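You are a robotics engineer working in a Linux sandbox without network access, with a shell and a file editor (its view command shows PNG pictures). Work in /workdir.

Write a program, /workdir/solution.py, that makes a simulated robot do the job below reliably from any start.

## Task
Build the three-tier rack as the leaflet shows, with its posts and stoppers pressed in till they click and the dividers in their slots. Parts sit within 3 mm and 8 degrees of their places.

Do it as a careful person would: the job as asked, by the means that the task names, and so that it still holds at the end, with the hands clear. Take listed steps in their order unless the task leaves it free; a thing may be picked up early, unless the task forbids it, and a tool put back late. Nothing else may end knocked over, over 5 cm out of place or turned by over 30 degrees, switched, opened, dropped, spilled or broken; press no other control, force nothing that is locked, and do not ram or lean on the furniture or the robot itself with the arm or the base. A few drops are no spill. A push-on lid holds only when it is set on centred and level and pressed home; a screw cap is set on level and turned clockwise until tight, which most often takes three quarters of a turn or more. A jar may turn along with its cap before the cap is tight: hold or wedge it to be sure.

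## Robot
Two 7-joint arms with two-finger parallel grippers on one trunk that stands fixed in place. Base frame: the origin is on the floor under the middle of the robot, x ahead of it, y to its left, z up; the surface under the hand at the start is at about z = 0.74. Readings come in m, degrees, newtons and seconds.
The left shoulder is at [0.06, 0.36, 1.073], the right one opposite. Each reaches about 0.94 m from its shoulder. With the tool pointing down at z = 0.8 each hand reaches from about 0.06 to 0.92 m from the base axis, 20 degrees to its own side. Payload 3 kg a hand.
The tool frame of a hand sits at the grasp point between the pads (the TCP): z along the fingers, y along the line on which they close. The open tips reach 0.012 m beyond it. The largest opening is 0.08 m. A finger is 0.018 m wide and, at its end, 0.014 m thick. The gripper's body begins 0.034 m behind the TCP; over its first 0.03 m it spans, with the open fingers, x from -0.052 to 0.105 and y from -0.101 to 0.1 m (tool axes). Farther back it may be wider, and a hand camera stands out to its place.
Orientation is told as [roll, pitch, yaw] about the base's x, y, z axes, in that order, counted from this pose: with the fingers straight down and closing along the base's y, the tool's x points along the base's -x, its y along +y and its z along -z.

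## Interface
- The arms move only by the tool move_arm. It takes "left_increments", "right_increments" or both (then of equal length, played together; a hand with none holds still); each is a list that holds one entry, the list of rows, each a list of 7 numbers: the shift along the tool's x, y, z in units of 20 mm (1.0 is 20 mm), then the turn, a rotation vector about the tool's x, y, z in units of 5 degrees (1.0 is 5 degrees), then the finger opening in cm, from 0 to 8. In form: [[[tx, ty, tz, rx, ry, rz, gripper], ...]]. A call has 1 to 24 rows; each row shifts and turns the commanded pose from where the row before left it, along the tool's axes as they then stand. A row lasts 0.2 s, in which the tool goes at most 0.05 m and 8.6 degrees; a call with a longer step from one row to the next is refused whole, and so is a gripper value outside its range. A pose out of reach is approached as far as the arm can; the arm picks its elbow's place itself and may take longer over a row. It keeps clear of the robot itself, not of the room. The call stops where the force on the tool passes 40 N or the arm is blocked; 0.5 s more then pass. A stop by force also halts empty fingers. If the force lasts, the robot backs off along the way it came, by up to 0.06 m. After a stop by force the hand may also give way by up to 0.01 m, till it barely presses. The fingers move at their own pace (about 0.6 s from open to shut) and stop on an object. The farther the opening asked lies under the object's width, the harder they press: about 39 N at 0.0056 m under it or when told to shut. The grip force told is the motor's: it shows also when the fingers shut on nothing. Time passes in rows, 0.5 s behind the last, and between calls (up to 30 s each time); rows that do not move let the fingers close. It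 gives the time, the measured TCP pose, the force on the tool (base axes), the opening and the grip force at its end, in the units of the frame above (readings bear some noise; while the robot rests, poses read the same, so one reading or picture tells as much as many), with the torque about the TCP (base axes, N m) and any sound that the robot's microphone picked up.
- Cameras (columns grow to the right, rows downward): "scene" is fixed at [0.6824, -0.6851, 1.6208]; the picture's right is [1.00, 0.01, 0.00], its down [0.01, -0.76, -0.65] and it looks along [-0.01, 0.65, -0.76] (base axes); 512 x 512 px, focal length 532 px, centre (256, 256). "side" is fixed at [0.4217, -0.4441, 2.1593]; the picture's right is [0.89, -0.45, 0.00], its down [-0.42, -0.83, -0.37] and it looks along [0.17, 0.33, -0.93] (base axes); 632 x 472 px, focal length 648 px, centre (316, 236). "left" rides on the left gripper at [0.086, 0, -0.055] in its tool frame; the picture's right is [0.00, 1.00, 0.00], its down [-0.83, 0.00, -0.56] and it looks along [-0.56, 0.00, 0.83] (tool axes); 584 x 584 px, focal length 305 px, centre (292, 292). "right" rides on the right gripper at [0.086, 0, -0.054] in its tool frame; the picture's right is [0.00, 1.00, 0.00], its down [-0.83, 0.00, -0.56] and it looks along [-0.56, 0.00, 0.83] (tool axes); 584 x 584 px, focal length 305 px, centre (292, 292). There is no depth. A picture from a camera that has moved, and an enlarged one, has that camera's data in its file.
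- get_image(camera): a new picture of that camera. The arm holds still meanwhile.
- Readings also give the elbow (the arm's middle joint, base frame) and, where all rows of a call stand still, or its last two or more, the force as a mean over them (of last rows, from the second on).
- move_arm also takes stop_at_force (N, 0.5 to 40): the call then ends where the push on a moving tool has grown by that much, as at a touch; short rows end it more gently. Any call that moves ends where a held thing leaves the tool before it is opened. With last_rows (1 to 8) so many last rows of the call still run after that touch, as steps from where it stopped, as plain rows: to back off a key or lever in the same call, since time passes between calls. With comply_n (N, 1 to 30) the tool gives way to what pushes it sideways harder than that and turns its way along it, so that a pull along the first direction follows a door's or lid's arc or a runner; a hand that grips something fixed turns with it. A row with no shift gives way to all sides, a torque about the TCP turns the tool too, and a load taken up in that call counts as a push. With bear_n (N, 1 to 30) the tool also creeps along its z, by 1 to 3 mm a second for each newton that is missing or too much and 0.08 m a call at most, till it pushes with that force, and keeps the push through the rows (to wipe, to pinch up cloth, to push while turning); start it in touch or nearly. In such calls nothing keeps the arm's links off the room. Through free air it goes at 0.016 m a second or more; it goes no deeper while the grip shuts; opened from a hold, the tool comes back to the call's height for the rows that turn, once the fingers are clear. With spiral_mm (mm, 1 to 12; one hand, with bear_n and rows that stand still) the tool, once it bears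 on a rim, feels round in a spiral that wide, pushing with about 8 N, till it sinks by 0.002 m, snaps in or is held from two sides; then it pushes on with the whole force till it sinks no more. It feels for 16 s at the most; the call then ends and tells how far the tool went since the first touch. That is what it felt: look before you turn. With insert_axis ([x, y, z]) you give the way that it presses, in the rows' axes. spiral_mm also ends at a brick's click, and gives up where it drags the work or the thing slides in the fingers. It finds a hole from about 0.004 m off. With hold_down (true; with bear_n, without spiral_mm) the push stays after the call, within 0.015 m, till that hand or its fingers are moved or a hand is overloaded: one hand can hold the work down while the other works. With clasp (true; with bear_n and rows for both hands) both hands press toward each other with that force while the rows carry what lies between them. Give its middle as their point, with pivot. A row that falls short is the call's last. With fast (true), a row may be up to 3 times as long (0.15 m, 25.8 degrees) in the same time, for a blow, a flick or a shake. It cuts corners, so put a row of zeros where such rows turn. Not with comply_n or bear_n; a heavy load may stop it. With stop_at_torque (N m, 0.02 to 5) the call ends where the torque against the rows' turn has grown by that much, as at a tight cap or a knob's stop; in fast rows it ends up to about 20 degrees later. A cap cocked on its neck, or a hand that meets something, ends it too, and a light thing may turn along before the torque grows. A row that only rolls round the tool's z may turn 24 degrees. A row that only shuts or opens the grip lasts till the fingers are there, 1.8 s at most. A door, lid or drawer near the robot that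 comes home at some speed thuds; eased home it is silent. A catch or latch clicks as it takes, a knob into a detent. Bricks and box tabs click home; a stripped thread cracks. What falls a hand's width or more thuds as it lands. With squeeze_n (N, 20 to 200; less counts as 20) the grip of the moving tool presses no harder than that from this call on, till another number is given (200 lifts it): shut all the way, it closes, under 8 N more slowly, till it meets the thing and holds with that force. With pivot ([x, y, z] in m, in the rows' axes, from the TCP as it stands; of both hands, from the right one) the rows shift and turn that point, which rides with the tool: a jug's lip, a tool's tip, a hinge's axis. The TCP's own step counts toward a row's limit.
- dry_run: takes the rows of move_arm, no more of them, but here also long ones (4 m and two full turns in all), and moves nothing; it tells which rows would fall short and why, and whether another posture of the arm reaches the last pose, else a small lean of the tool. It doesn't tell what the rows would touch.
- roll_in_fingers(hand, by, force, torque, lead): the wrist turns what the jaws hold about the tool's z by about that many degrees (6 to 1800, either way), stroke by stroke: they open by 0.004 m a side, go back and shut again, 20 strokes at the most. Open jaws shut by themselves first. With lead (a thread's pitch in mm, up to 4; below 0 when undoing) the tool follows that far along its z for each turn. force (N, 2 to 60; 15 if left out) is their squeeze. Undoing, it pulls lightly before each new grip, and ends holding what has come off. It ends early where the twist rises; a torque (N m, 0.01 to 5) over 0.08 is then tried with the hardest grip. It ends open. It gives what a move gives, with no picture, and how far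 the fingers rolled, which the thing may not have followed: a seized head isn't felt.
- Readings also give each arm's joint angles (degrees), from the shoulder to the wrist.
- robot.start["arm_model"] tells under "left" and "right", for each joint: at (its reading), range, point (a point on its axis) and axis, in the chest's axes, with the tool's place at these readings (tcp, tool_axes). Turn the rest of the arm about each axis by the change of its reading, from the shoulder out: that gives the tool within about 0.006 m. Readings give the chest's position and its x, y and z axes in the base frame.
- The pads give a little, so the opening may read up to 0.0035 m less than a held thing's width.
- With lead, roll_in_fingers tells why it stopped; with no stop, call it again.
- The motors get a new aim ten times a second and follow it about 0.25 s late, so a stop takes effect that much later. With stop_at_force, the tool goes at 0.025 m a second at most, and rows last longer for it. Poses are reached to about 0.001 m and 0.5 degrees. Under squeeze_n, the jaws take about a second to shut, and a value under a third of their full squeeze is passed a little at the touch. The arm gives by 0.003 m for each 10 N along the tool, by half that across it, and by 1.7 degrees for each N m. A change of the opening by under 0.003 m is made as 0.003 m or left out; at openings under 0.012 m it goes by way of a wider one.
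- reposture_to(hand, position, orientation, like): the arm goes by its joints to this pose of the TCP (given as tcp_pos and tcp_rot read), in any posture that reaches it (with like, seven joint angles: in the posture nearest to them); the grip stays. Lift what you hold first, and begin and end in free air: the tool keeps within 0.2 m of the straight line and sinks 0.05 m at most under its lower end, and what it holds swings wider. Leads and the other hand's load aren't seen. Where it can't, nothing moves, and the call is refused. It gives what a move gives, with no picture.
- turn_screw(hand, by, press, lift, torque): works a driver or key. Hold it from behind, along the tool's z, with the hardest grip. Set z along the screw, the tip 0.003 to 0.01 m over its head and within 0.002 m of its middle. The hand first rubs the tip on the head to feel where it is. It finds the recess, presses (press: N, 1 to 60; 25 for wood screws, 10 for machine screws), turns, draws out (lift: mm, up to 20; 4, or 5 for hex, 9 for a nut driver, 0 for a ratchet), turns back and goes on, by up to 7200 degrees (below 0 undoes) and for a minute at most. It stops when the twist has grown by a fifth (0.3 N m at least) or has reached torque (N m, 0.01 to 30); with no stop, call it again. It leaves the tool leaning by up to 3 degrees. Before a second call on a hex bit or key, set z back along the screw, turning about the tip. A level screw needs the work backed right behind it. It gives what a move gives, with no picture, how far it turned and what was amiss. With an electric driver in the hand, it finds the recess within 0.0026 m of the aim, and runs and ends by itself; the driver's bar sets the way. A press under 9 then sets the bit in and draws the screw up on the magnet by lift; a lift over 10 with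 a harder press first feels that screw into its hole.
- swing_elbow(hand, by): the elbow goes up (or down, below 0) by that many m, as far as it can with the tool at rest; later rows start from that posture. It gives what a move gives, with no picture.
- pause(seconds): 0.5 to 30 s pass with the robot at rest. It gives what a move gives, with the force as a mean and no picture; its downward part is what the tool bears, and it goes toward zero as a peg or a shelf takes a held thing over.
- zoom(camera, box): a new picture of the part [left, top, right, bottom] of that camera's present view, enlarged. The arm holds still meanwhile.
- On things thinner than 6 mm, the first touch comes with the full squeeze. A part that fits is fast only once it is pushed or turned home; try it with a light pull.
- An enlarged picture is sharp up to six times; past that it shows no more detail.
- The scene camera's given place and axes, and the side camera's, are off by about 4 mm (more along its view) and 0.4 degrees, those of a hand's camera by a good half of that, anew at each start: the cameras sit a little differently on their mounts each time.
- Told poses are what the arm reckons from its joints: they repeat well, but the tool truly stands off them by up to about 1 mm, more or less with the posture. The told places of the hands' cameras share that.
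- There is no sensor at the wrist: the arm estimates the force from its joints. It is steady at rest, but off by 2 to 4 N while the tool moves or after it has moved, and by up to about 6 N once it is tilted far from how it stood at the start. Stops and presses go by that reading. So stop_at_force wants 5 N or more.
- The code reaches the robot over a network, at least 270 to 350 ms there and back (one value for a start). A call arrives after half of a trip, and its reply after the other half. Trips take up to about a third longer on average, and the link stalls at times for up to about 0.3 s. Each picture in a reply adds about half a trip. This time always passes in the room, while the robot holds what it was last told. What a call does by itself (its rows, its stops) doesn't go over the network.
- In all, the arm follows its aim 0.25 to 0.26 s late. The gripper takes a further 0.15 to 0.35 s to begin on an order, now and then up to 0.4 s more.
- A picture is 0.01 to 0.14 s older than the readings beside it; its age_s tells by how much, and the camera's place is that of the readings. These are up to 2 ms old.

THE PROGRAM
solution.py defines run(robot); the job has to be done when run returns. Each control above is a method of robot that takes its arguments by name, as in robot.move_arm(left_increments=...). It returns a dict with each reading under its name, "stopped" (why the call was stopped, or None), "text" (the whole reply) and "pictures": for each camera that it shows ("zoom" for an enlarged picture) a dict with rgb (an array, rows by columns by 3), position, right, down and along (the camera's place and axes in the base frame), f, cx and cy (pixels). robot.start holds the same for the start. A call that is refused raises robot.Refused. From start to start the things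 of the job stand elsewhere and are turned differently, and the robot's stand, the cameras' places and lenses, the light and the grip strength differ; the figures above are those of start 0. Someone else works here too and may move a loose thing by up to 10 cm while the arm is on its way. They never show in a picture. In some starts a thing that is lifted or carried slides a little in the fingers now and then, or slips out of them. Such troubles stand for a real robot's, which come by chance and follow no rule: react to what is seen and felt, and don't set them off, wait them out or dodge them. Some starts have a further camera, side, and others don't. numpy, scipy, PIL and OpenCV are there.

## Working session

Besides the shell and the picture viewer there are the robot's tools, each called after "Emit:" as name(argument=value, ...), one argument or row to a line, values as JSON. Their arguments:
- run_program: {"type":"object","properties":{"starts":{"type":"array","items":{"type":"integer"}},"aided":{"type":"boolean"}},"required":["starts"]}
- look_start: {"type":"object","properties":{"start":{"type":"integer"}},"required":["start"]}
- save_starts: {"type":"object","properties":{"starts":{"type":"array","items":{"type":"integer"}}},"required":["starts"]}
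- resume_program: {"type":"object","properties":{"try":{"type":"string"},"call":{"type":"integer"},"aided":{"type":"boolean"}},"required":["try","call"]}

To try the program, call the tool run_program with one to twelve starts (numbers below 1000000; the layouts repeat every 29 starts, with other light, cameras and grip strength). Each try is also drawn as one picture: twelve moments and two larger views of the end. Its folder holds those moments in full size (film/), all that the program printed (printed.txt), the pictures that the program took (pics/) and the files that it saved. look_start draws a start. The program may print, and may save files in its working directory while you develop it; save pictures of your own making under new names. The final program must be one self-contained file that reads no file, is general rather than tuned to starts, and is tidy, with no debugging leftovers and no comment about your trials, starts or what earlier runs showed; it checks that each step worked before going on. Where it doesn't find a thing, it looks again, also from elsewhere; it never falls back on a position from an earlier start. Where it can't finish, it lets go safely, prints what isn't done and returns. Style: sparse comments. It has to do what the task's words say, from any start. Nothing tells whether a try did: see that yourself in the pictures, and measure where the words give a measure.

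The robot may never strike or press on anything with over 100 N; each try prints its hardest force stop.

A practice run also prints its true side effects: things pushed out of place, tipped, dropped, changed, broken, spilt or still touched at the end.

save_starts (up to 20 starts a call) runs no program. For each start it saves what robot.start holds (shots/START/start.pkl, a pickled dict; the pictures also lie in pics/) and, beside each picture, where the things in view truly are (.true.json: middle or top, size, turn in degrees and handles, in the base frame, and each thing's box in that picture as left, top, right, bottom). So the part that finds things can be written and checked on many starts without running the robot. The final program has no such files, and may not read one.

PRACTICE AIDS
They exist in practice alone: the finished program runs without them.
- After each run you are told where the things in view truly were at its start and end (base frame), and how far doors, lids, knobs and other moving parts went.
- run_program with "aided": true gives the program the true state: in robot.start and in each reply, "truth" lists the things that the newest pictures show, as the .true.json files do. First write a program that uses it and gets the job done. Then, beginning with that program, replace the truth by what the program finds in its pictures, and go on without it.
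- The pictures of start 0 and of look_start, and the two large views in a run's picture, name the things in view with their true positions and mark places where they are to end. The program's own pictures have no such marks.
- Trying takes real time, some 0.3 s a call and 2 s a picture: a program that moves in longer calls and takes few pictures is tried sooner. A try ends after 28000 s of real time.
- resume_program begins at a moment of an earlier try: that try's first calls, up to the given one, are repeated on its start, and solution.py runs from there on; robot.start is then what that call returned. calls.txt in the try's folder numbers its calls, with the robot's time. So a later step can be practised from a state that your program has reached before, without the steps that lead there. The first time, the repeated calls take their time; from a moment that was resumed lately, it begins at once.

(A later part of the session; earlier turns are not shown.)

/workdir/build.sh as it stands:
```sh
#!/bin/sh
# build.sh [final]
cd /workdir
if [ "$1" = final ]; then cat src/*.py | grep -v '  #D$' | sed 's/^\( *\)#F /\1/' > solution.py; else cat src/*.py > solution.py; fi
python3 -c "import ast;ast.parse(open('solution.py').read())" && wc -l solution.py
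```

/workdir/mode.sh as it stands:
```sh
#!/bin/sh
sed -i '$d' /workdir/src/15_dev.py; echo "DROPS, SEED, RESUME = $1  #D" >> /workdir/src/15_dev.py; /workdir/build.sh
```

```bash
cd /workdir && cat src/60_job* | sed -n 420,820p
```

```text
        if thing.kind in RADIUS:
            arm.press()
            note(f'   pressed to {height() * 1000:.1f} mm, clicked', arm.clicked)  #D
            if not arm.clicked:
                raise Trouble(f'the {thing} does not click')
        self.leave(arm, tier, tier.pose @ seat)
        if thing.kind not in RADIUS:
            shots = [arm.shot()] + ([arm.other.shot(point, 0.3)] if watched else [])
            if not self.seated(shots, thing) and not self.seated(self.look_round(*thing.middle[:2]), thing):
                self.lose(thing)
                raise Trouble(f'the {thing} does not sit in its place')

    @staticmethod
    def leave(arm, tier, seat):
        thing = arm.held
        arm.ease()
        arm.release(arm.clearance)
        thing.pose, thing.tray = seat, tier
        arm.lift(0.045, 0.012)

    def press_in(self, thing, tier, seat):
        """Presses home a part that has fallen into its socket, where it may have clicked already."""
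        plan = self.choose([thing], grips, None)
        if plan is None:
            raise Trouble(f'the {thing} in the socket is out of reach')
        self.grasp(plan)
        plan.arm.press()
        note(f'   pressed in to {(thing.pose[2, 3] - seat[2, 3]) * 1000:.1f} mm, clicked', plan.arm.clicked)  #D
        if not plan.arm.clicked and thing.pose[2, 3] - seat[2, 3] > 3.5 * MM:
            raise Trouble(f'the {thing} does not click')
        self.leave(plan.arm, tier, seat)

    def seated(self, shots, thing):
        """Whether the pictures show a part on its seat."""
        tier, seat, middle = thing.tray, thing.pose, thing.middle
        groups = [Loose([thing], seat, spread(3, 3)), Loose([tier], tier.pose, spread(0, 0))]
        drifts = {shot: spread(3, 0.3) for shot in shots}
        seen, share = fit(shots, self.bench.scene, groups, (9, 5, 3, 2), drifts, faint=True)[thing]
        note('   seated', thing, seen, round(share, 2), twist(inverse(seat) @ thing.pose))  #D
        note_picture(f'done_{thing.kind}', shots, [thing, tier], self.bench.scene, True)  #D
        shift, turn = np.linalg.norm(thing.middle - middle), Rotation.from_matrix(thing.pose[:3, :3] @ seat[:3, :3].T)
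        thing.pose = seat
        return seen > 10 and share > 0.4 and shift < 2.6 * MM and turn.magnitude() < 2.7 * DEG


class Job(Worker):
    """Decides what goes where and when."""

    site = None

    def effort(self, frame):
        """How hard the sockets of a base standing here are to reach, infinite unless all are over the board."""
        sockets = apply(frame, [seat[:3, 3] for seat in PEGS])[:, :2]
        if lean(frame) > 2 or frame[2, 3] > BOARD + 4 * MM or any(self.bench.ground(x, y) != BOARD for x, y in sockets):
            return np.inf
        reach = np.min([np.linalg.norm(sockets - arm.shoulder[:2], axis=1) for arm in self.arms], axis=0)
        return ((np.maximum(reach - 0.76, 0) / 0.08) ** 2).sum()

    def covered(self, frame, size=(0.135, 0.105)):
        return [stopper for stopper in self.bench.loose('stopper')
                if (np.abs(apply(inverse(frame), stopper.middle)[:2]) < size).all()]

    def toil(self, stopper, room=None):
        """How hard a stopper is to take."""
        plan = self.choose([stopper], seizes, None, room)
        return plan.cost if plan else np.inf

    def places(self, room, xs, ys, yaws):
        """Those of these places on the board where the base has room, each with its effort."""
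        for x, y, yaw in itertools.product(xs, ys, yaws):
            frame = self.bench.kit.pose @ flat(x, y, 0, yaw)
            outline = apply(frame, CLOUDS['tray']) * (1, 1, 0) + UP * BOARD
            if room.sunk(room.snug, outline) < MM and np.isfinite(self.effort(frame)):
                yield self.effort(frame) + (room.sunk(room.wide, outline) > 0.02), frame

    def choose_site(self):
        """Where the rack is within reach and clear of the stoppers that cannot be taken yet."""
        bench = self.bench
        base, stoppers = bench.tray(TRAYS[0]), bench.loose('stopper')
        room = Room(bench, [thing for thing in bench.things if thing not in bench.stack(base) + stoppers])
        stuck = {stopper: 2 if np.isfinite(self.toil(stopper, self.room(base))) else 8
                 for stopper in stoppers if np.isinf(self.toil(stopper))}
        sites = [(effort + 1.5 + 0.7 * len(self.covered(frame)), frame)
                 for effort, frame in self.places(room, (0.1125, 0.125, 0.14, 0.16), np.arange(-8, 9, 2) / 100, [90])]
        best = np.inf, base.pose
        for cost, frame in sorted(sites + [(self.effort(base.pose), base.pose)], key=lambda site: site[0]):
            if cost < best[0]:
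                cost += 3 * abs(apply(inverse(bench.kit.pose), frame[:3, 3])[1])
                cost += sum(worth for stopper, worth in stuck.items()
                            if np.isinf(self.toil(stopper, self.finished(frame, [stopper]))))
                best = min(best, (cost, frame), key=lambda site: site[0])
        note('site', round(self.effort(base.pose), 2), list(stuck.values()), round(best[0], 2), best[1][:2, 3])  #D
        return best[1]

    def finished(self, site, parts):
        """The room as it will be when only these parts are left to fit."""
        top = site @ flat(0, 0, 2 * TIER)
        rack = [Thing('tray', '', top)] + [Thing('divider', '', top @ seat) for seat in SEATS['divider']]
        return Room(self.bench, rack + parts)

    def spots(self, thing, later):
        """The roomiest level places where a small part may lie from now on."""
        top, kit = np.maximum(self.room(thing).top, later.top), self.bench.kit.pose
        size = 0.02 if thing.kind == 'stopper' else 0.04
        even = (cv2.dilate(top, disc(size + 0.008)) - top < MM) & (top - cv2.erode(top, disc(0.7 * size)) < MM)
        even &= (top < np.minimum(self.bench.heights([]), HOLDER) + MM) & (cv2.erode(self.bench.bare, disc(0.014)) > 0)
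        grid = np.array(list(itertools.product(np.arange(-0.06, 0.23, 0.005), np.arange(-0.35, 0.355, 0.005), [0])))
        holes = POST_HOLES + STOPPER_HOLES + [(x + cm / 100, y) for x, y in DIVIDER_HOLES for cm in range(-6, 7)]
        solid = np.linalg.norm(grid[:, None, :2] - np.array(holes), axis=2).min(1) > 0.021
        spots = apply(kit, grid[solid])
        spots[:, 2] = top[cell_of(spots)]
        spots = spots[even[cell_of(spots)]]
        around = sum(cv2.blur(top, (size, size)) for size in (41, 161))[cell_of(spots)] - 1.5 * spots[:, 2]
        behind, before = [], []
        for spot in spots[np.argsort(around + 0.1 * spots[:, 0])]:
            chosen = before if self.bench.in_front(spot) else behind
            if all(np.linalg.norm(spot - other) > 0.06 for other in chosen):
                chosen.append(spot)
        return [spot + UP * (RADIUS.get(thing.kind, 0) + MM) for spot in behind[:8] + before[:10]]

    def relay(self, things, sockets, later, below=np.inf):
        """Lays one of these round parts where it goes better to one of the sockets, if that can be done."""
        kind, goals, easiest = things[0].kind, [], self.choose(things, seizes, None)
        if easiest is None:
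            return False
        manners, slant = [(0, 90, 0), (4 * MM, 90, 3)], lean(easiest.thing.pose)
        if slant > 140:
            # A stopper that stands on its head is only tipped so far that it falls on its side.
            manners.append((4 * MM, 112, 5))
        elif kind == 'stopper' and slant > 60:
            manners += [(1.5 * MM, tipped, 1) for tipped in (73, 81, 100, 110) if abs(tipped - slant) < 8]
        for spot, bearing in itertools.product(self.spots(easiest.thing, later), range(-20, 340, 30)):
            ghost = lying(kind, spot, bearing)
            onward = self.choose([ghost], grips, sockets, later, later)
            cost = min(onward.cost, 7) if onward else 8 + self.toil(ghost, later)
            if cost < below:
                cost = 2 * cost + 5 * abs(spot[1] - easiest.thing.middle[1]) + 3 * self.bench.in_front(spot)
                goals += [(lying(kind, spot + rise * UP, bearing, tipped).pose, cost + extra)
                          for rise, tipped, extra in manners]
        plan = goals and (self.choose([easiest.thing], seizes, goals) or self.choose(things, seizes, goals))
        note('relay', kind, len(goals), sorted(round(float(c) / 2, 1) for _, c in goals[::len(manners)])[:8], plan and round(plan.cost, 1))  #D
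        if plan:
            self.lay(self.pick(plan), goals)
        return bool(plan)

    def work_free(self, thing):
        """Drags a part that no grip fits one stroke toward where there is more room, if that can be done."""
        room, shell = self.room(thing), CLOUDS[thing.kind]
        core = apply(thing.pose, shell - np.clip(shell - shell.mean(0), -0.003, 0.003))
        around = cv2.blur(room.top, (101, 101)) + cv2.blur(room.wide, (15, 15))
        inside = cv2.erode(self.bench.bare, disc(0.04))
        moves = []
        for bearing in range(0, 360, 15):
            shifts = np.arange(31)[:, None] * 0.005 * flat(0, 0, 0, bearing)[:3, 0]
            under = room.top[cell_of(core + shifts[:, None])]
            caught = (under > core[:, 2] + 2 * MM).sum(1)
            for k in (4, 6, 9, 14, 22, 30):
                ghost = Thing(thing.kind, thing.colour, pose(shifts[k]) @ thing.pose)
                if caught[:k + 1].max() == caught[0] and inside[cell_of(ghost.middle)]:
                    gain = around[cell_of(thing.middle)] - around[cell_of(ghost.middle)]
                    toil = self.toil(ghost, room) + 3 * (np.ptp(under[k]) > 3 * MM)
                    moves.append((min(toil, 10) + k / 30 - 60 * gain, shifts[k]))
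        note('work free', thing, len(moves), [(round(float(c), 1), mm(s)[:2]) for c, s in sorted(moves, key=lambda m: m[0])[:8]])  #D
        for cost, shift in sorted(moves, key=lambda move: move[0])[:30]:
            if thing.kind in RADIUS:
                # A round part soon rolls out from under the fingers.
                shift = shift * 0.024 / max(np.linalg.norm(np.cross(shift, thing.pose[:3, 2])), 0.024)
            ways = [(*dragged(arm, thing, shift, room), arm) for arm in self.arms]
            _, press, arm = min(ways, key=lambda way: way[0])
            if press is not None and cost < 9:
                note('   drag', arm.side, st(press), mm(shift))  #D
                self.drag(arm, thing, press, shift)
                return True
        return False

    def unslot(self, thing):
        """Takes out a divider if it is what keeps the fingers from a part that fell into its tray."""
        bench = self.bench
        holes = [goal for hole in bench.free_holes('divider') for goal in alike('divider', hole)]
        for divider in [part for part in bench.things if part.kind == 'divider' and part.tray and holes]:
            plan = np.isfinite(self.toil(thing, self.room(divider))) and self.choose([divider], grips, holes)
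            if plan:
                divider.tray = None
                self.lay(self.pick(plan), holes)
                return True
        return False

    def fallen(self, kind):
        """The parts of a kind that lie on their side, or only those that lie in the rack if there are any."""
        things = [thing for thing in self.bench.loose(kind) if not thing.upright and kind != 'tray']
        return [thing for thing in things if not self.bench.from_rack(thing)] or things

    def clear_stoppers(self):
        """Moves the stoppers that lie on an edge or that the rack would box in. Gives those that cannot be moved."""
        stoppers, stuck = sorted(self.bench.loose('stopper'), key=self.bench.margin), []
        sockets = [goal for seat in PEGS for goal in alike('stopper', self.site @ flat(0, 0, 2 * TIER) @ seat)]
        boxed = [part for part in self.fallen('divider') + self.fallen('post') if np.isinf(self.toil(part))]
        for stopper in stoppers:
            later = self.toil(stopper, self.finished(self.site, stoppers))
            needed = (np.isinf(later) or self.bench.margin(stopper) < 7 * MM
                      or self.off_site() and stopper in self.covered(self.site)
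                      or any(np.linalg.norm(part.middle - stopper.middle) < 0.1 for part in boxed)
                      or any(stopper in self.covered(tray.pose, (0.09, 0.06)) for tray in self.bench.loose('tray')))
            if needed or later > 2.5 and not stopper.laid and self.toil(stopper) < later - 1:
                others = [other for other in stoppers if other is not stopper]
                if not self.relay([stopper], sockets, self.finished(self.site, others)) and needed:
                    stuck.append(stopper)
        return stuck

    def off_site(self):
        shift = inverse(self.site) @ self.bench.tray(TRAYS[0]).pose
        return np.linalg.norm(shift[:3, 3]) > 0.008 or abs(wrap(heading(shift[:3, 0]), 180)) > 4

    def move_base(self, goals):
        plan = self.choose([self.bench.tray(TRAYS[0])], grips, goals) if goals else None
        if plan:
            self.lay(self.pick(plan), goals)
        return plan is not None

    def make_way(self, stopper):
        """Sets the base aside if it is what keeps the hands from a stopper."""
        bench = self.bench
        base, goals = bench.tray(TRAYS[0]), []
        if np.isfinite(self.toil(stopper)) or np.isinf(self.toil(stopper, self.room(base))):
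            return False
        grid = np.arange(0.1, 0.21, 0.0125), np.arange(-12, 13, 2) / 100, (0, 45, 90, 135)
        places = [(2 + effort / 10, frame) for effort, frame in self.places(self.room(base), *grid)]
        places += [(0, self.site)] * (not self.covered(self.site))
        others = [thing for thing in bench.things if thing not in bench.stack(base)]
        for cost, frame in places:
            cost += self.toil(stopper, Room(bench, others + [Thing('tray', '', frame)]))
            goals += alike('tray', frame, cost) if np.isfinite(cost) else []
        note('make way', len(places), len(goals))  #D
        return self.move_base(goals)

    def set_base(self):
        self.site = self.choose_site()
        for _ in range(5):
            stuck = self.clear_stoppers()
            if not any(np.isfinite(self.toil(stopper)) or self.make_way(stopper) for stopper in stuck):
                break
        if self.off_site() and not self.covered(self.site):
            self.move_base(alike('tray', self.site))

    def open_seats(self, kind, tier):
        """The poses of the seats that are still empty, the farthest first."""
        seats = [tier.pose @ seat for seat in SEATS[kind]]
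        filled = [part.pose[:3, 3] for part in self.bench.load(tier)]
        seats = [seat for seat in seats if all(np.linalg.norm(place - seat[:3, 3]) > 0.01 for place in filled)]
        return sorted(seats, key=lambda seat: -np.linalg.norm(seat[:3, 3] - self.left.shoulder))

    def fetch(self, kind, tier, goals):
        """Takes up a part in such a way that it can go to one of the goals."""
        for _ in range(8):
            fallen = self.fallen(kind)
            if self.choose(fallen, seizes, None):
                break
            if not any(map(self.work_free, fallen)) and not any(map(self.unslot, fallen)):
                break
        things = self.bench.loose(kind)
        if kind == 'tray':
            things = [thing for thing in things if TRAYS.index(thing.colour) == TRAYS.index(tier.colour) + 1]
        if not things:
            raise Trouble(f'a {kind} has gone out of sight')
        fallen = [thing for thing in self.fallen(kind) if kind != 'stopper' or not self.bench.from_rack(thing)]
        plan = self.choose(fallen, seizes, None) if kind == 'divider' else None
        if plan:
            return self.pick(plan)
        # The dividers next to the rack go first, as it will soon stand in their way.
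        nearest = [min(things, key=self.bench.from_rack)] * (kind == 'divider')
        for group in (fallen, nearest, things):
            group = [thing for thing in group if thing.upright or kind != 'divider']
            for _ in range(4 * bool(group)):
                plan = self.choose(group, grips, goals)
                loose = [thing for thing in group if kind in RADIUS and not (plan and thing.upright)]
                if plan and (plan.cost < 4.5 or plan.thing.upright) or not loose:
                    break
                later = self.room(loose[0] if len(loose) == 1 else None)
                if not self.relay(loose, goals, later, plan.cost - 1 if plan else np.inf):
                    break
            else:
                plan = self.choose(group, grips, goals)
            if plan:
                return self.pick(plan)
        any(map(self.work_free, self.fallen(kind)))
        raise Trouble(f'no {kind} can be brought to its place')

    def fill(self, kind, colour):
        """Fits one more part of a kind to the tier of this colour."""
        bench = self.bench
        self.hunt('tray')
        if not bench.loose(kind):
            self.hunt(kind)
        base, tier = bench.tray(TRAYS[0]), bench.tray(colour)
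        arm = next((arm for arm in self.arms if arm.held), None)
        if not arm or arm.held is base or arm.held.kind != kind:
            if arm:
                self.put_back(arm)
            for thing, seat in itertools.product(bench.loose(kind), self.open_seats(kind, tier)):
                if kind in RADIUS and (np.abs(thing.pose - seat)[:3, 3] < (4 * MM, 4 * MM, PEG)).all():
                    return self.press_in(thing, tier, seat)
            if not bench.load(base):
                self.set_base()
            if kind == 'post' and len(self.open_seats(kind, tier)) == len(PEGS):
                # What has got beside the rack meanwhile is out of reach once the posts stand.
                self.review()
            self.site, arm = base.pose, None
            if kind != 'stopper':
                self.clear_stoppers()
        seats = self.open_seats(kind, tier)
        note('STEP', kind, colour, seats[0][:3, 3])  #D
        order = {'post': 10, 'divider': 2}.get(kind, 0)
        goals = [goal for k, seat in enumerate(seats) for goal in alike(kind, seat, order * k)]
        arm = arm or self.fetch(kind, tier, goals)
        if kind == 'divider' and arm.width > 0.02:
            arm = self.pass_over(arm, goals)
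        if kind == 'stopper' and bench.in_front(arm.held.middle):
            self.draw_in(arm)
        return self.place(arm, goals, tier)

    def put_back(self, arm):
        """Sets the held part down where it came from, in its holder, or else on a free spot."""
        thing = arm.held
        goals = [(arm.origin, 0.0)]
        goals += [goal for hole in self.bench.free_holes(thing.kind) for goal in alike(thing.kind, hole, 2)]
        lowest = thing.middle[2] - apply(thing.pose, CLOUDS[thing.kind])[:, 2].min() - RADIUS.get(thing.kind, 0)
        goals += [(pose(spot + UP * lowest - thing.middle) @ thing.pose, 20) for spot in self.spots(thing, self.room())]
        self.lay(arm, goals)

    def recover(self, afresh):
        """Lifts the hands clear and finds what was dropped. Afresh, it also empties them and checks the table."""
        for arm in self.arms:
            if not arm.held and arm.opening < 0.01:
                arm.release(min(max(arm.clearance, arm.width + 0.012), 0.08))
            room = self.room()
            depth = room.sunk(room.wide, apply(arm.tool, hand_cloud(arm.opening, arm.held, arm.hold))) + LIFT
            if depth > 0:
                arm.follow(paced([arm.stance, raised(arm.stance, min(depth, 0.04))], 0.01))
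        for arm in self.arms:
            thing, arm.dropped = arm.dropped, None
            if thing:
                self.lose(thing)
            if arm.held and afresh:
                self.put_back(arm)
        if afresh and self.bench.kit:
            self.review()

    def persist(self, step, *arguments):
        for attempt in range(9):
            try:
                if attempt:
                    self.recover(attempt % 3 == 0)
                return step(*arguments)
            except (Trouble, ValueError) as trouble:
                reason = trouble
                print(f'Trying again, as {trouble}.')
                note('TROUBLE', trouble, '' if isinstance(trouble, Trouble) else __import__('traceback').format_exc())  #D
                dump(f'trouble{self.left.time:04.0f}', self)  #D
        raise GiveUp(reason)

    def unfinished(self):
        return [(kind, colour) for kind, colour in STEPS
                if self.bench.tray(colour) is None or self.open_seats(kind, self.bench.tray(colour))]

    def build(self):
        self.persist(self.survey)
        for _ in range(40):
            if not self.unfinished():
                return
            dump(f'job{self.left.time:04.0f}', self)  #D
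            self.persist(self.fill, *self.unfinished()[0])
        raise GiveUp('the parts do not stay in place')

    def withdraw(self):
        """Sets down whatever is still held, and takes the hands away."""
        for arm, attempt in itertools.product(self.arms, range(3)):
            try:
                if arm.held and attempt < 2:
                    self.put_back(arm)
                elif arm.held:
                    arm.lower(arm.stance[2] - TABLE, 7, 0.005)
                if arm.opening < 0.01:
                    arm.release(min(arm.width + 0.012, 0.08))
                self.park(arm)
            except Trouble as trouble:
                print(f'While clearing up, {trouble}.')


def run(robot):
    #F job = Job(robot)
    job = resumed(robot) or Job(robot)  #D
    try:
        job.build()
        print('The rack is built.')
    except GiveUp as reason:
        missing = ', '.join(f'a {kind} on the {colour} tray' for kind, colour in job.unfinished())
        print(f'The rack is not finished, as {reason}. Still missing: {missing}.')
        note('GIVEUP', reason)  #D
    job.withdraw()
```

```bash
cd /workdir && cat src/40_arm.py
```

```text
BALLS = MM * np.array([(0, -35, -5, 32), (0, 35, -5, 32), (0, -70, -70, 48), (0, 0, -70, 55), (0, 70, -70, 48),
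                       (85, 0, -72, 38), (0, 0, -140, 80), (0, 0, -210, 70)])
FOREARM = np.array([(along / 5, 0) for along in range(6)] + [(0, 0.08), (0.25, 0.065)])
Posture = namedtuple('Posture', 'stretch roll bend twist wrist hinge elbow')


class Trouble(Exception):
    """A step went wrong and may be tried again."""


def frames(stances):
    """A stance is x, y, z, yaw, roll and pitch, which tips the hand about its closing axis."""
    stances = np.atleast_2d(stances)
    (cy, cr, cp), (sy, sr, sp), zero = np.cos(stances[:, 3:].T * DEG), np.sin(stances[:, 3:].T * DEG), 0 * stances[:, 0]
    return np.array([[sy * sr * sp - cy * cp, -sy * cr, -cy * sp - sy * sr * cp, stances[:, 0]],
                     [-sy * cp - cy * sr * sp, cy * cr, cy * sr * cp - sy * sp, stances[:, 1]],
                     [cr * sp, sr, -cr * cp, stances[:, 2]], [zero, zero, zero, zero + 1]]).transpose(2, 0, 1)


def stance_of(tool, yaw):
    angles = Rotation.from_matrix(tool[..., :3, :3] @ DOWN).as_euler('ZXY', degrees=True)
    angles[..., 0] = yaw + wrap(angles[..., 0] - yaw)
    return np.concatenate([tool[..., :3, 3], angles], -1)


def raised(stance, height):
    return stance + np.array([0, 0, height, 0, 0, 0])


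def paced(path, step, turn=7.5):
    """Even steps along a path of stances."""
    path = np.asarray(path)
    moves = np.diff(path, axis=0)
    spans = np.maximum(np.linalg.norm(moves[:, :3], axis=1) / step, np.abs(moves[:, 3:]).sum(1) / turn)
    clock = np.concatenate([[0], np.cumsum(spans + 1e-9)])
    ticks = np.linspace(0, clock[-1], int(np.ceil(clock[-1])) + 1)
    return np.column_stack([np.interp(ticks, clock, values) for values in path.T])


def rows_along(path, opening):
    tools = frames(path)
    steps = np.linalg.inv(tools[:-1]) @ tools[1:]
    turns = Rotation.from_matrix(steps[:, :3, :3]).as_rotvec(degrees=True)
    return np.column_stack([steps[:, :3, 3] / 0.02, turns / 5, np.full(len(steps), opening * 100)]).tolist()


class Arm:
    def __init__(self, robot, side):
        start = robot.start
        self.robot, self.side, self.sign = robot, side, 1 if side == 'left' else -1
        self.chest = pose(start['chest position'], np.transpose(start['chest axes']))
        self.model = {key: np.array(value) for key, value in start['arm_model'][side].items()}
        self.shoulder = apply(self.chest, self.model['point'][0])
        self.other = self.held = self.hold = self.origin = self.dropped = None
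        self.read(start)
        self.stance = stance_of(self.tool, self.sign * self.joints[6] + heading(self.tool[:3, 3] - self.shoulder))
        self.opening, self.clearance = 0.08, 0.02
        self.parked = np.array([0.6, 0.57 * self.sign, 1.11, 0, 0, 0])
        self.clicked = False
        self.eye = Eye()
        self.lens = start['pictures'][side]
        self.mount = inverse(self.tool) @ camera_pose(self.lens)

    def read(self, reply):
        turn = Rotation.from_euler('xyz', reply[f'{self.side}_tcp_rot'], degrees=True).as_matrix() @ DOWN
        self.tool = pose(reply[f'{self.side}_tcp_pos'], turn)
        self.joints = np.array(reply[f'{self.side}_joint angles'])
        self.force = np.array(reply[f'{self.side}_force'])
        self.width = reply[f'{self.side}_grip_width']
        self.time = reply['t']  #D
        if self.held:
            self.held.pose = self.tool @ self.hold

    def follow(self, path, **options):
        """Plays a path that begins at the present stance. Gives the reason if it was stopped."""
        rows = rows_along(path, self.opening)
        spoil(self, rows, options); path = np.vstack([path] + [path[-1:]] * 9)  #D
        for first in range(0, len(rows), 24):
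            try:
                reply = self.robot.move_arm(**{f'{self.side}_increments': [rows[first:first + 24]]}, **options)
            except self.robot.Refused as refusal:
                raise Trouble(f'a move was refused: {refusal}') from None
            self.read(reply)
            self.other.read(reply)
            self.clicked |= any(word in reply['text'] for word in ('snap', 'click'))
            aim = path[min(first + 24, len(rows))]
            # The joints move in small steps, so only a part of a small error is taken up.
            share = 1 if reply['stopped'] or self.miss(aim) > 2.5 * MM else 0.35
            self.stance = aim + share * (stance_of(self.tool, aim[3]) - aim)
            note_reply(self, reply, aim, options)  #D
            self.check_grip('left the tool' in (reply['stopped'] or ''))
            self.other.check_grip()
            if reply['stopped']:
                return reply['stopped']
        return None

    def check_grip(self, gone=False):
        if self.held and (gone and not self.clicked or self.width < 1.2 * MM):
            self.dropped, self.held = self.held, None
            raise Trouble(f'the {self.dropped} slipped out')

    def line(self, goal, step=0.02, **options):
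        return self.follow(paced([self.stance, goal], step), **options)

    def go(self, path):
        stopped = self.follow(path)
        if stopped:
            raise Trouble(f'the {self.side} arm was stopped: {stopped}')

    def miss(self, goal):
        error = stance_of(self.tool, goal[3]) - goal
        return np.linalg.norm(error[:3]) + 0.06 * DEG * np.linalg.norm(error[3:])

    def settle(self, goal):
        for _ in range(3):
            self.go(paced([self.stance, goal], 0.012))
            if self.miss(goal) < 1.7 * MM:
                return
        if self.miss(goal) > 4 * MM:
            raise Trouble(f'the {self.side} arm falls short')

    def lower(self, depth, force, step):
        return self.line(raised(self.stance, -depth), step, stop_at_force=force)

    def lift(self, height, step=0.01):
        self.go(paced([self.stance, raised(self.stance, height)], step))

    def press(self):
        """Pushes down harder and harder till something clicks."""
        for force in (16, 24, 32, 37):
            if not self.clicked:
                self.lower(0.004 + force * 0.6 * MM, force, 0.0012)

    def ease(self):
        """Takes the push off what the hand has set down."""
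        for _ in range(3):
            if self.force[2] > 6:
                self.line(raised(self.stance, (self.force[2] - 3) * 0.35 * MM))

    def grip(self, opening):
        self.opening = opening
        self.follow(np.array([self.stance, self.stance]))

    def take(self, thing, clearance):
        """Notes how a thing is held, and the opening that lets it go."""
        self.held, self.hold, self.clearance, self.clicked = thing, inverse(self.tool) @ thing.pose, clearance, False

    def release(self, opening):
        self.held = None
        self.grip(opening)

    def linkage(self, joints):
        """The tool's pose in the chest's axes at these joint angles, and how it moves with each of them."""
        frame, axes = np.eye(4), []
        for angle, point, axis in zip(joints - self.model['at'], self.model['point'], self.model['axis']):
            axes.append((apply(frame, point), frame[:3, :3] @ axis))
            turn = spin(unit(axis) * angle * DEG)
            frame = frame @ pose(point - turn @ point, turn)
        tool = frame @ pose(self.model['tcp'], self.model['tool_axes'].T)
        return tool, np.array([[*np.cross(axis, tool[:3, 3] - point), *(0.15 * axis)] for point, axis in axes]).T

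    def offset(self, joints, goal):
        """How far a pose in the chest's axes is from the tool's at these joint angles, and the joints' effects."""
        tool, rates = self.linkage(joints)
        turn = Rotation.from_matrix(goal[:3, :3] @ tool[:3, :3].T).as_rotvec()
        return np.concatenate([goal[:3, 3] - tool[:3, 3], 0.15 * turn]), rates

    def solved(self, joints, goal, free=1):
        """The joint angles that reach a pose by the least motion, as the arm itself would."""
        for _ in range(3):
            error, rates = self.offset(joints, goal)
            rates = rates * free
            step = np.linalg.solve(rates.T @ rates + 1e-5 * np.eye(7), rates.T @ error) / DEG
            joints = joints + np.clip(step, -10, 10)
        return joints

    def reposture(self, stance, like):
        orientation = Rotation.from_matrix(frames(stance)[0, :3, :3] @ DOWN).as_euler('xyz', degrees=True)
        try:
            reply = self.robot.reposture_to(hand=self.side, position=stance[:3].tolist(),
                                            orientation=orientation.tolist(), like=list(map(float, like)))
        except self.robot.Refused:
            note('      refused', st(stance), np.rint(like))  #D
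            return False
        self.read(reply)
        self.stance = stance if self.miss(stance) < 5 * MM else self.unwound(stance_of(self.tool, 0.0))
        note_reply(self, reply, stance, 'elbow')  #D
        self.check_grip()
        return True

    def raise_elbow(self, slack):
        """Brings the elbow back on top, where the plans expect it. The tool may stray by the slack meanwhile."""
        if abs(self.joints[2]) < 14:
            return
        kept, joints, postures = self.linkage(self.joints)[0], self.joints, []
        free, (low, high) = np.arange(7) != 2, self.model['range'].T

        def stray(angles):
            return np.linalg.norm(self.offset(angles, kept)[0])

        for twist in np.linspace(joints[2], 0, int(abs(joints[2]) / 3) + 1)[1:]:
            joints = self.solved(np.where(free, joints, twist), kept, free)
            if stray(joints) < 2 * MM and (joints > low + 6).all() and (joints < high - 6).all():
                postures.append(joints)
        while postures and abs(self.joints[2] - postures[-1][2]) > 8:
            near = [k for k, like in enumerate(postures) if stray((self.joints + like) / 2) < slack]
            if not near or not self.reposture(self.stance, postures[near[-1]]):
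                return
            postures = postures[near[-1] + 1:]

    def glide(self, path):
        """Follows a path through free air, with a halt wherever the elbow would drift too far."""
        first, joints = 0, self.joints
        for k, tool in enumerate(inverse(self.chest) @ frames(path)):
            joints = self.solved(joints, tool)
            if abs(joints[2]) > 45 and first + 2 < k < len(path) - 2:
                self.go(np.vstack([self.stance, path[first + 1:k + 1]]))
                self.raise_elbow(0.012)
                first, joints = k, self.joints
        self.go(np.vstack([self.stance, path[first + 1:]]))

    def untangle(self):
        """Goes by the joints to the parking place if the arm has wound itself into another posture."""
        if abs(self.joints[2]) > 70 or abs(self.joints[4]) > 130 or self.joints[5] < -10:
            note('   UNTANGLE', self.joints)  #D
            self.follow(paced([self.stance, raised(self.stance, max(1.2 - self.stance[2], 0.01))], 0.02))
            for height in (0.1, 0.2, 0.3):
                if self.reposture(raised(self.parked, height), (-20, 5, 0, 100, 0, 75, -20)):
                    return

    def shot(self, about=None, size=None):
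        """A picture from the hand camera, enlarged to show this size about a point if one is given."""
        if about is None:
            picture = self.robot.get_image(camera=self.side)['pictures'][self.side]
        else:
            x, y, depth = apply(inverse(self.tool @ self.mount), about)
            f, centre = self.lens['f'], np.array([self.lens['cx'], self.lens['cy']])
            half = int(np.clip(size / 2 * f / max(depth, 0.05), 50, centre.min() - 1))
            middle = np.clip(centre + f * np.array([x, y]) / max(depth, 0.05), half, 2 * centre - half).astype(int)
            box = [*(middle - half).tolist(), *(middle + half).tolist()]
            picture = self.robot.zoom(camera=self.side, box=box)['pictures']['zoom']
        return Shot(picture, self.eye, [(self.tool, fingers(self.width) + PALM),
                                        (self.other.tool, fingers(self.other.width) + PALM + WRIST)])

    def posture(self, stances):
        """The arm's postures with the elbow on top."""
        stances = np.atleast_2d(stances)
        tools = frames(stances)
        pointing = tools[:, :3, 2]
        flange = tools[:, :3, 3] - 0.207 * pointing
        offset = square(flange - self.shoulder, pointing)
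        stretch = np.linalg.norm(flange - 0.088 * offset - self.shoulder, axis=1)
        roll, bend = 0, 180
        for _ in range(5):
            wrist = flange - 0.088 * offset
            span = np.linalg.norm(wrist - self.shoulder, axis=1, keepdims=True)
            line = (wrist - self.shoulder) / span
            up = square(UP, line)
            along = np.minimum((span ** 2 + 0.3266 ** 2 - 0.3928 ** 2) / (2 * span), 0.3266)
            elbow = self.shoulder + along * line + np.sqrt(np.maximum(0.3266 ** 2 - along ** 2, 0)) * up
            forearm = unit(wrist - elbow)
            forearm = 0.978 * forearm - 0.21 * square(up, forearm)
            offset = square(forearm, pointing)
            hinge = np.cross(offset, pointing)
            roll = np.maximum(roll, between(hinge, np.cross(up, line)))
            bend = np.minimum(bend, between(forearm, pointing))
        twist = np.arctan2(-(offset * tools[:, :3, 1]).sum(1), -(offset * tools[:, :3, 0]).sum(1)) / DEG
        wound = stances[:, 3] - heading(stances[:, :3] - self.shoulder)
        return Posture(stretch, roll, bend, self.sign * (wound + wrap(twist - wound)), wrist, hinge, elbow)

    def unwound(self, stances):
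        """The same poses with the yaw counted within the wrist's range."""
        middle = heading(stances[..., :3] - self.shoulder) - 45 * self.sign
        return np.concatenate([stances[..., :3], (middle + wrap(stances[..., 3] - middle))[..., None],
                               stances[..., 4:]], -1)

    def strain(self, stances, rise=0.0):
        """How awkward each stance is, infinite where it is out of reach."""
        stances = np.atleast_2d(stances)
        stretch, roll, bend, twist, *_ = self.posture(stances)
        cramp = np.maximum(0.44 - stretch, 0) / 0.05
        stretch = np.maximum(stretch, self.posture(raised(stances, rise)).stretch - 0.004)
        cost = ((np.maximum(stretch - 0.64, 0) / 0.06) ** 2 + 2 * ramp(stretch, 0.7, 0.717) + cramp ** 2
                + 1.5 * (np.maximum(25 - bend, 0) / 18) ** 2 + (np.maximum(roll - 75, 0) / 40) ** 2
                + 0.5 * (stances[:, 5] / 45) ** 2 + 0.5 * ((twist + 30) / 160) ** 2)
        possible = (stretch < 0.717) & (bend > 11) & (roll < 115) & (np.abs(twist + 45) < 155)
        return np.where(possible & (np.abs(stances[:, 5]) < 100), cost, np.inf)

    def aimed(self, point, yaw, pitch, distance, gaze=34):
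        """The stance that shows a point at this angle from the fingers' direction."""
        stance = np.array([0, 0, 0, yaw, 0, pitch], float)
        stance[:3] = point - apply(frames(stance)[0], self.mount[:3, 3] + distance * spin([0, -gaze * DEG, 0]) @ UP)
        return stance

    def bulk(self, stances):
        """Balls that cover the arm and what it holds."""
        balls = BALLS
        if self.held:
            cloud = apply(self.hold, CLOUDS[self.held.kind])
            balls = np.vstack([balls, np.pad(cloud[::len(cloud) // 30], ((0, 0), (0, 1)), constant_values=0.02)])
        hand = np.vstack([apply(tool, balls[:, :3]) for tool in frames(stances)])
        forearm = self.forearm(stances).reshape(-1, 3)
        radii = np.tile(balls[:, 3], len(hand) // len(balls))
        return np.vstack([hand, forearm]), np.concatenate([radii, np.full(len(forearm), 0.075)])

    def gap(self, stances):
        """How far these stances keep from the other arm."""
        (mine, my_radii), (its, its_radii) = self.bulk(stances), self.other.bulk(self.other.stance)
        return (np.linalg.norm(mine[:, None] - its, axis=2) - my_radii[:, None] - its_radii).min()

    def hides(self, points, cameras):
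        """Which of these cameras the hand's body keeps from seeing all of the points."""
        back, hidden = inverse(self.tool), np.zeros(len(cameras), bool)
        for point, solid in itertools.product(apply(back, points), PALM + WRIST):
            hidden |= np.isfinite(solid.entry(point, unit(apply(back, cameras) - point)))
        return hidden

    def forearm(self, stances):
        """Points along the forearm and on the plate at its inner side."""
        wrist, hinge, elbow = (value[:, None] for value in self.posture(stances)[4:])
        return wrist + FOREARM[:, :1] * (elbow - wrist) - self.sign * FOREARM[:, 1:] * hinge
```

```bash
cd /workdir && ./mode.sh "{}, 0, ''" && ./build.sh final && python3 t_unused.py; awk 'length>120' solution.py | wc -l; grep -n "note\|dump\|spoil\|RESUME\|DROPS\|#D\|#F\|open(" solution.py | head; grep -c "#" solution.py; head -40 solution.py; cp -r src bak/src_d; cp solution.py bak/final_d.py
```

```text
2359 solution.py
2244 solution.py
undefined set()
0
11
"""Builds the three-tier rack: finds the parts with the hand cameras, plans each grasp and checks each step."""
import itertools
from collections import namedtuple
from dataclasses import dataclass

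import cv2
import numpy as np
from scipy import ndimage
from scipy.spatial import ConvexHull
from scipy.spatial.transform import Rotation

MM = 0.001
DEG = np.pi / 180
UP = np.array([0.0, 0.0, 1.0])
DOWN = np.diag([-1.0, 1.0, -1.0])

TABLE = 0.740
BOARD = 0.749
HOLDER = 0.7645
TRAY_HEIGHT = 0.040
TIER = 0.105
PEG = 0.014
SOCKETS = [(x, y) for x in (-0.099, 0.099) for y in (-0.069, 0.069)]
SLOTS = (-0.031, 0.031)
TRAYS = ('lavender', 'pink', 'teal')


def pose(place=(0, 0, 0), turn=None):
    result = np.eye(4)
    result[:3, 3] = place
    if turn is not None:
        result[:3, :3] = turn
    return result


def spin(vector):
    return Rotation.from_rotvec(vector).as_matrix()


def flat(x, y, z, yaw=0.0):
```

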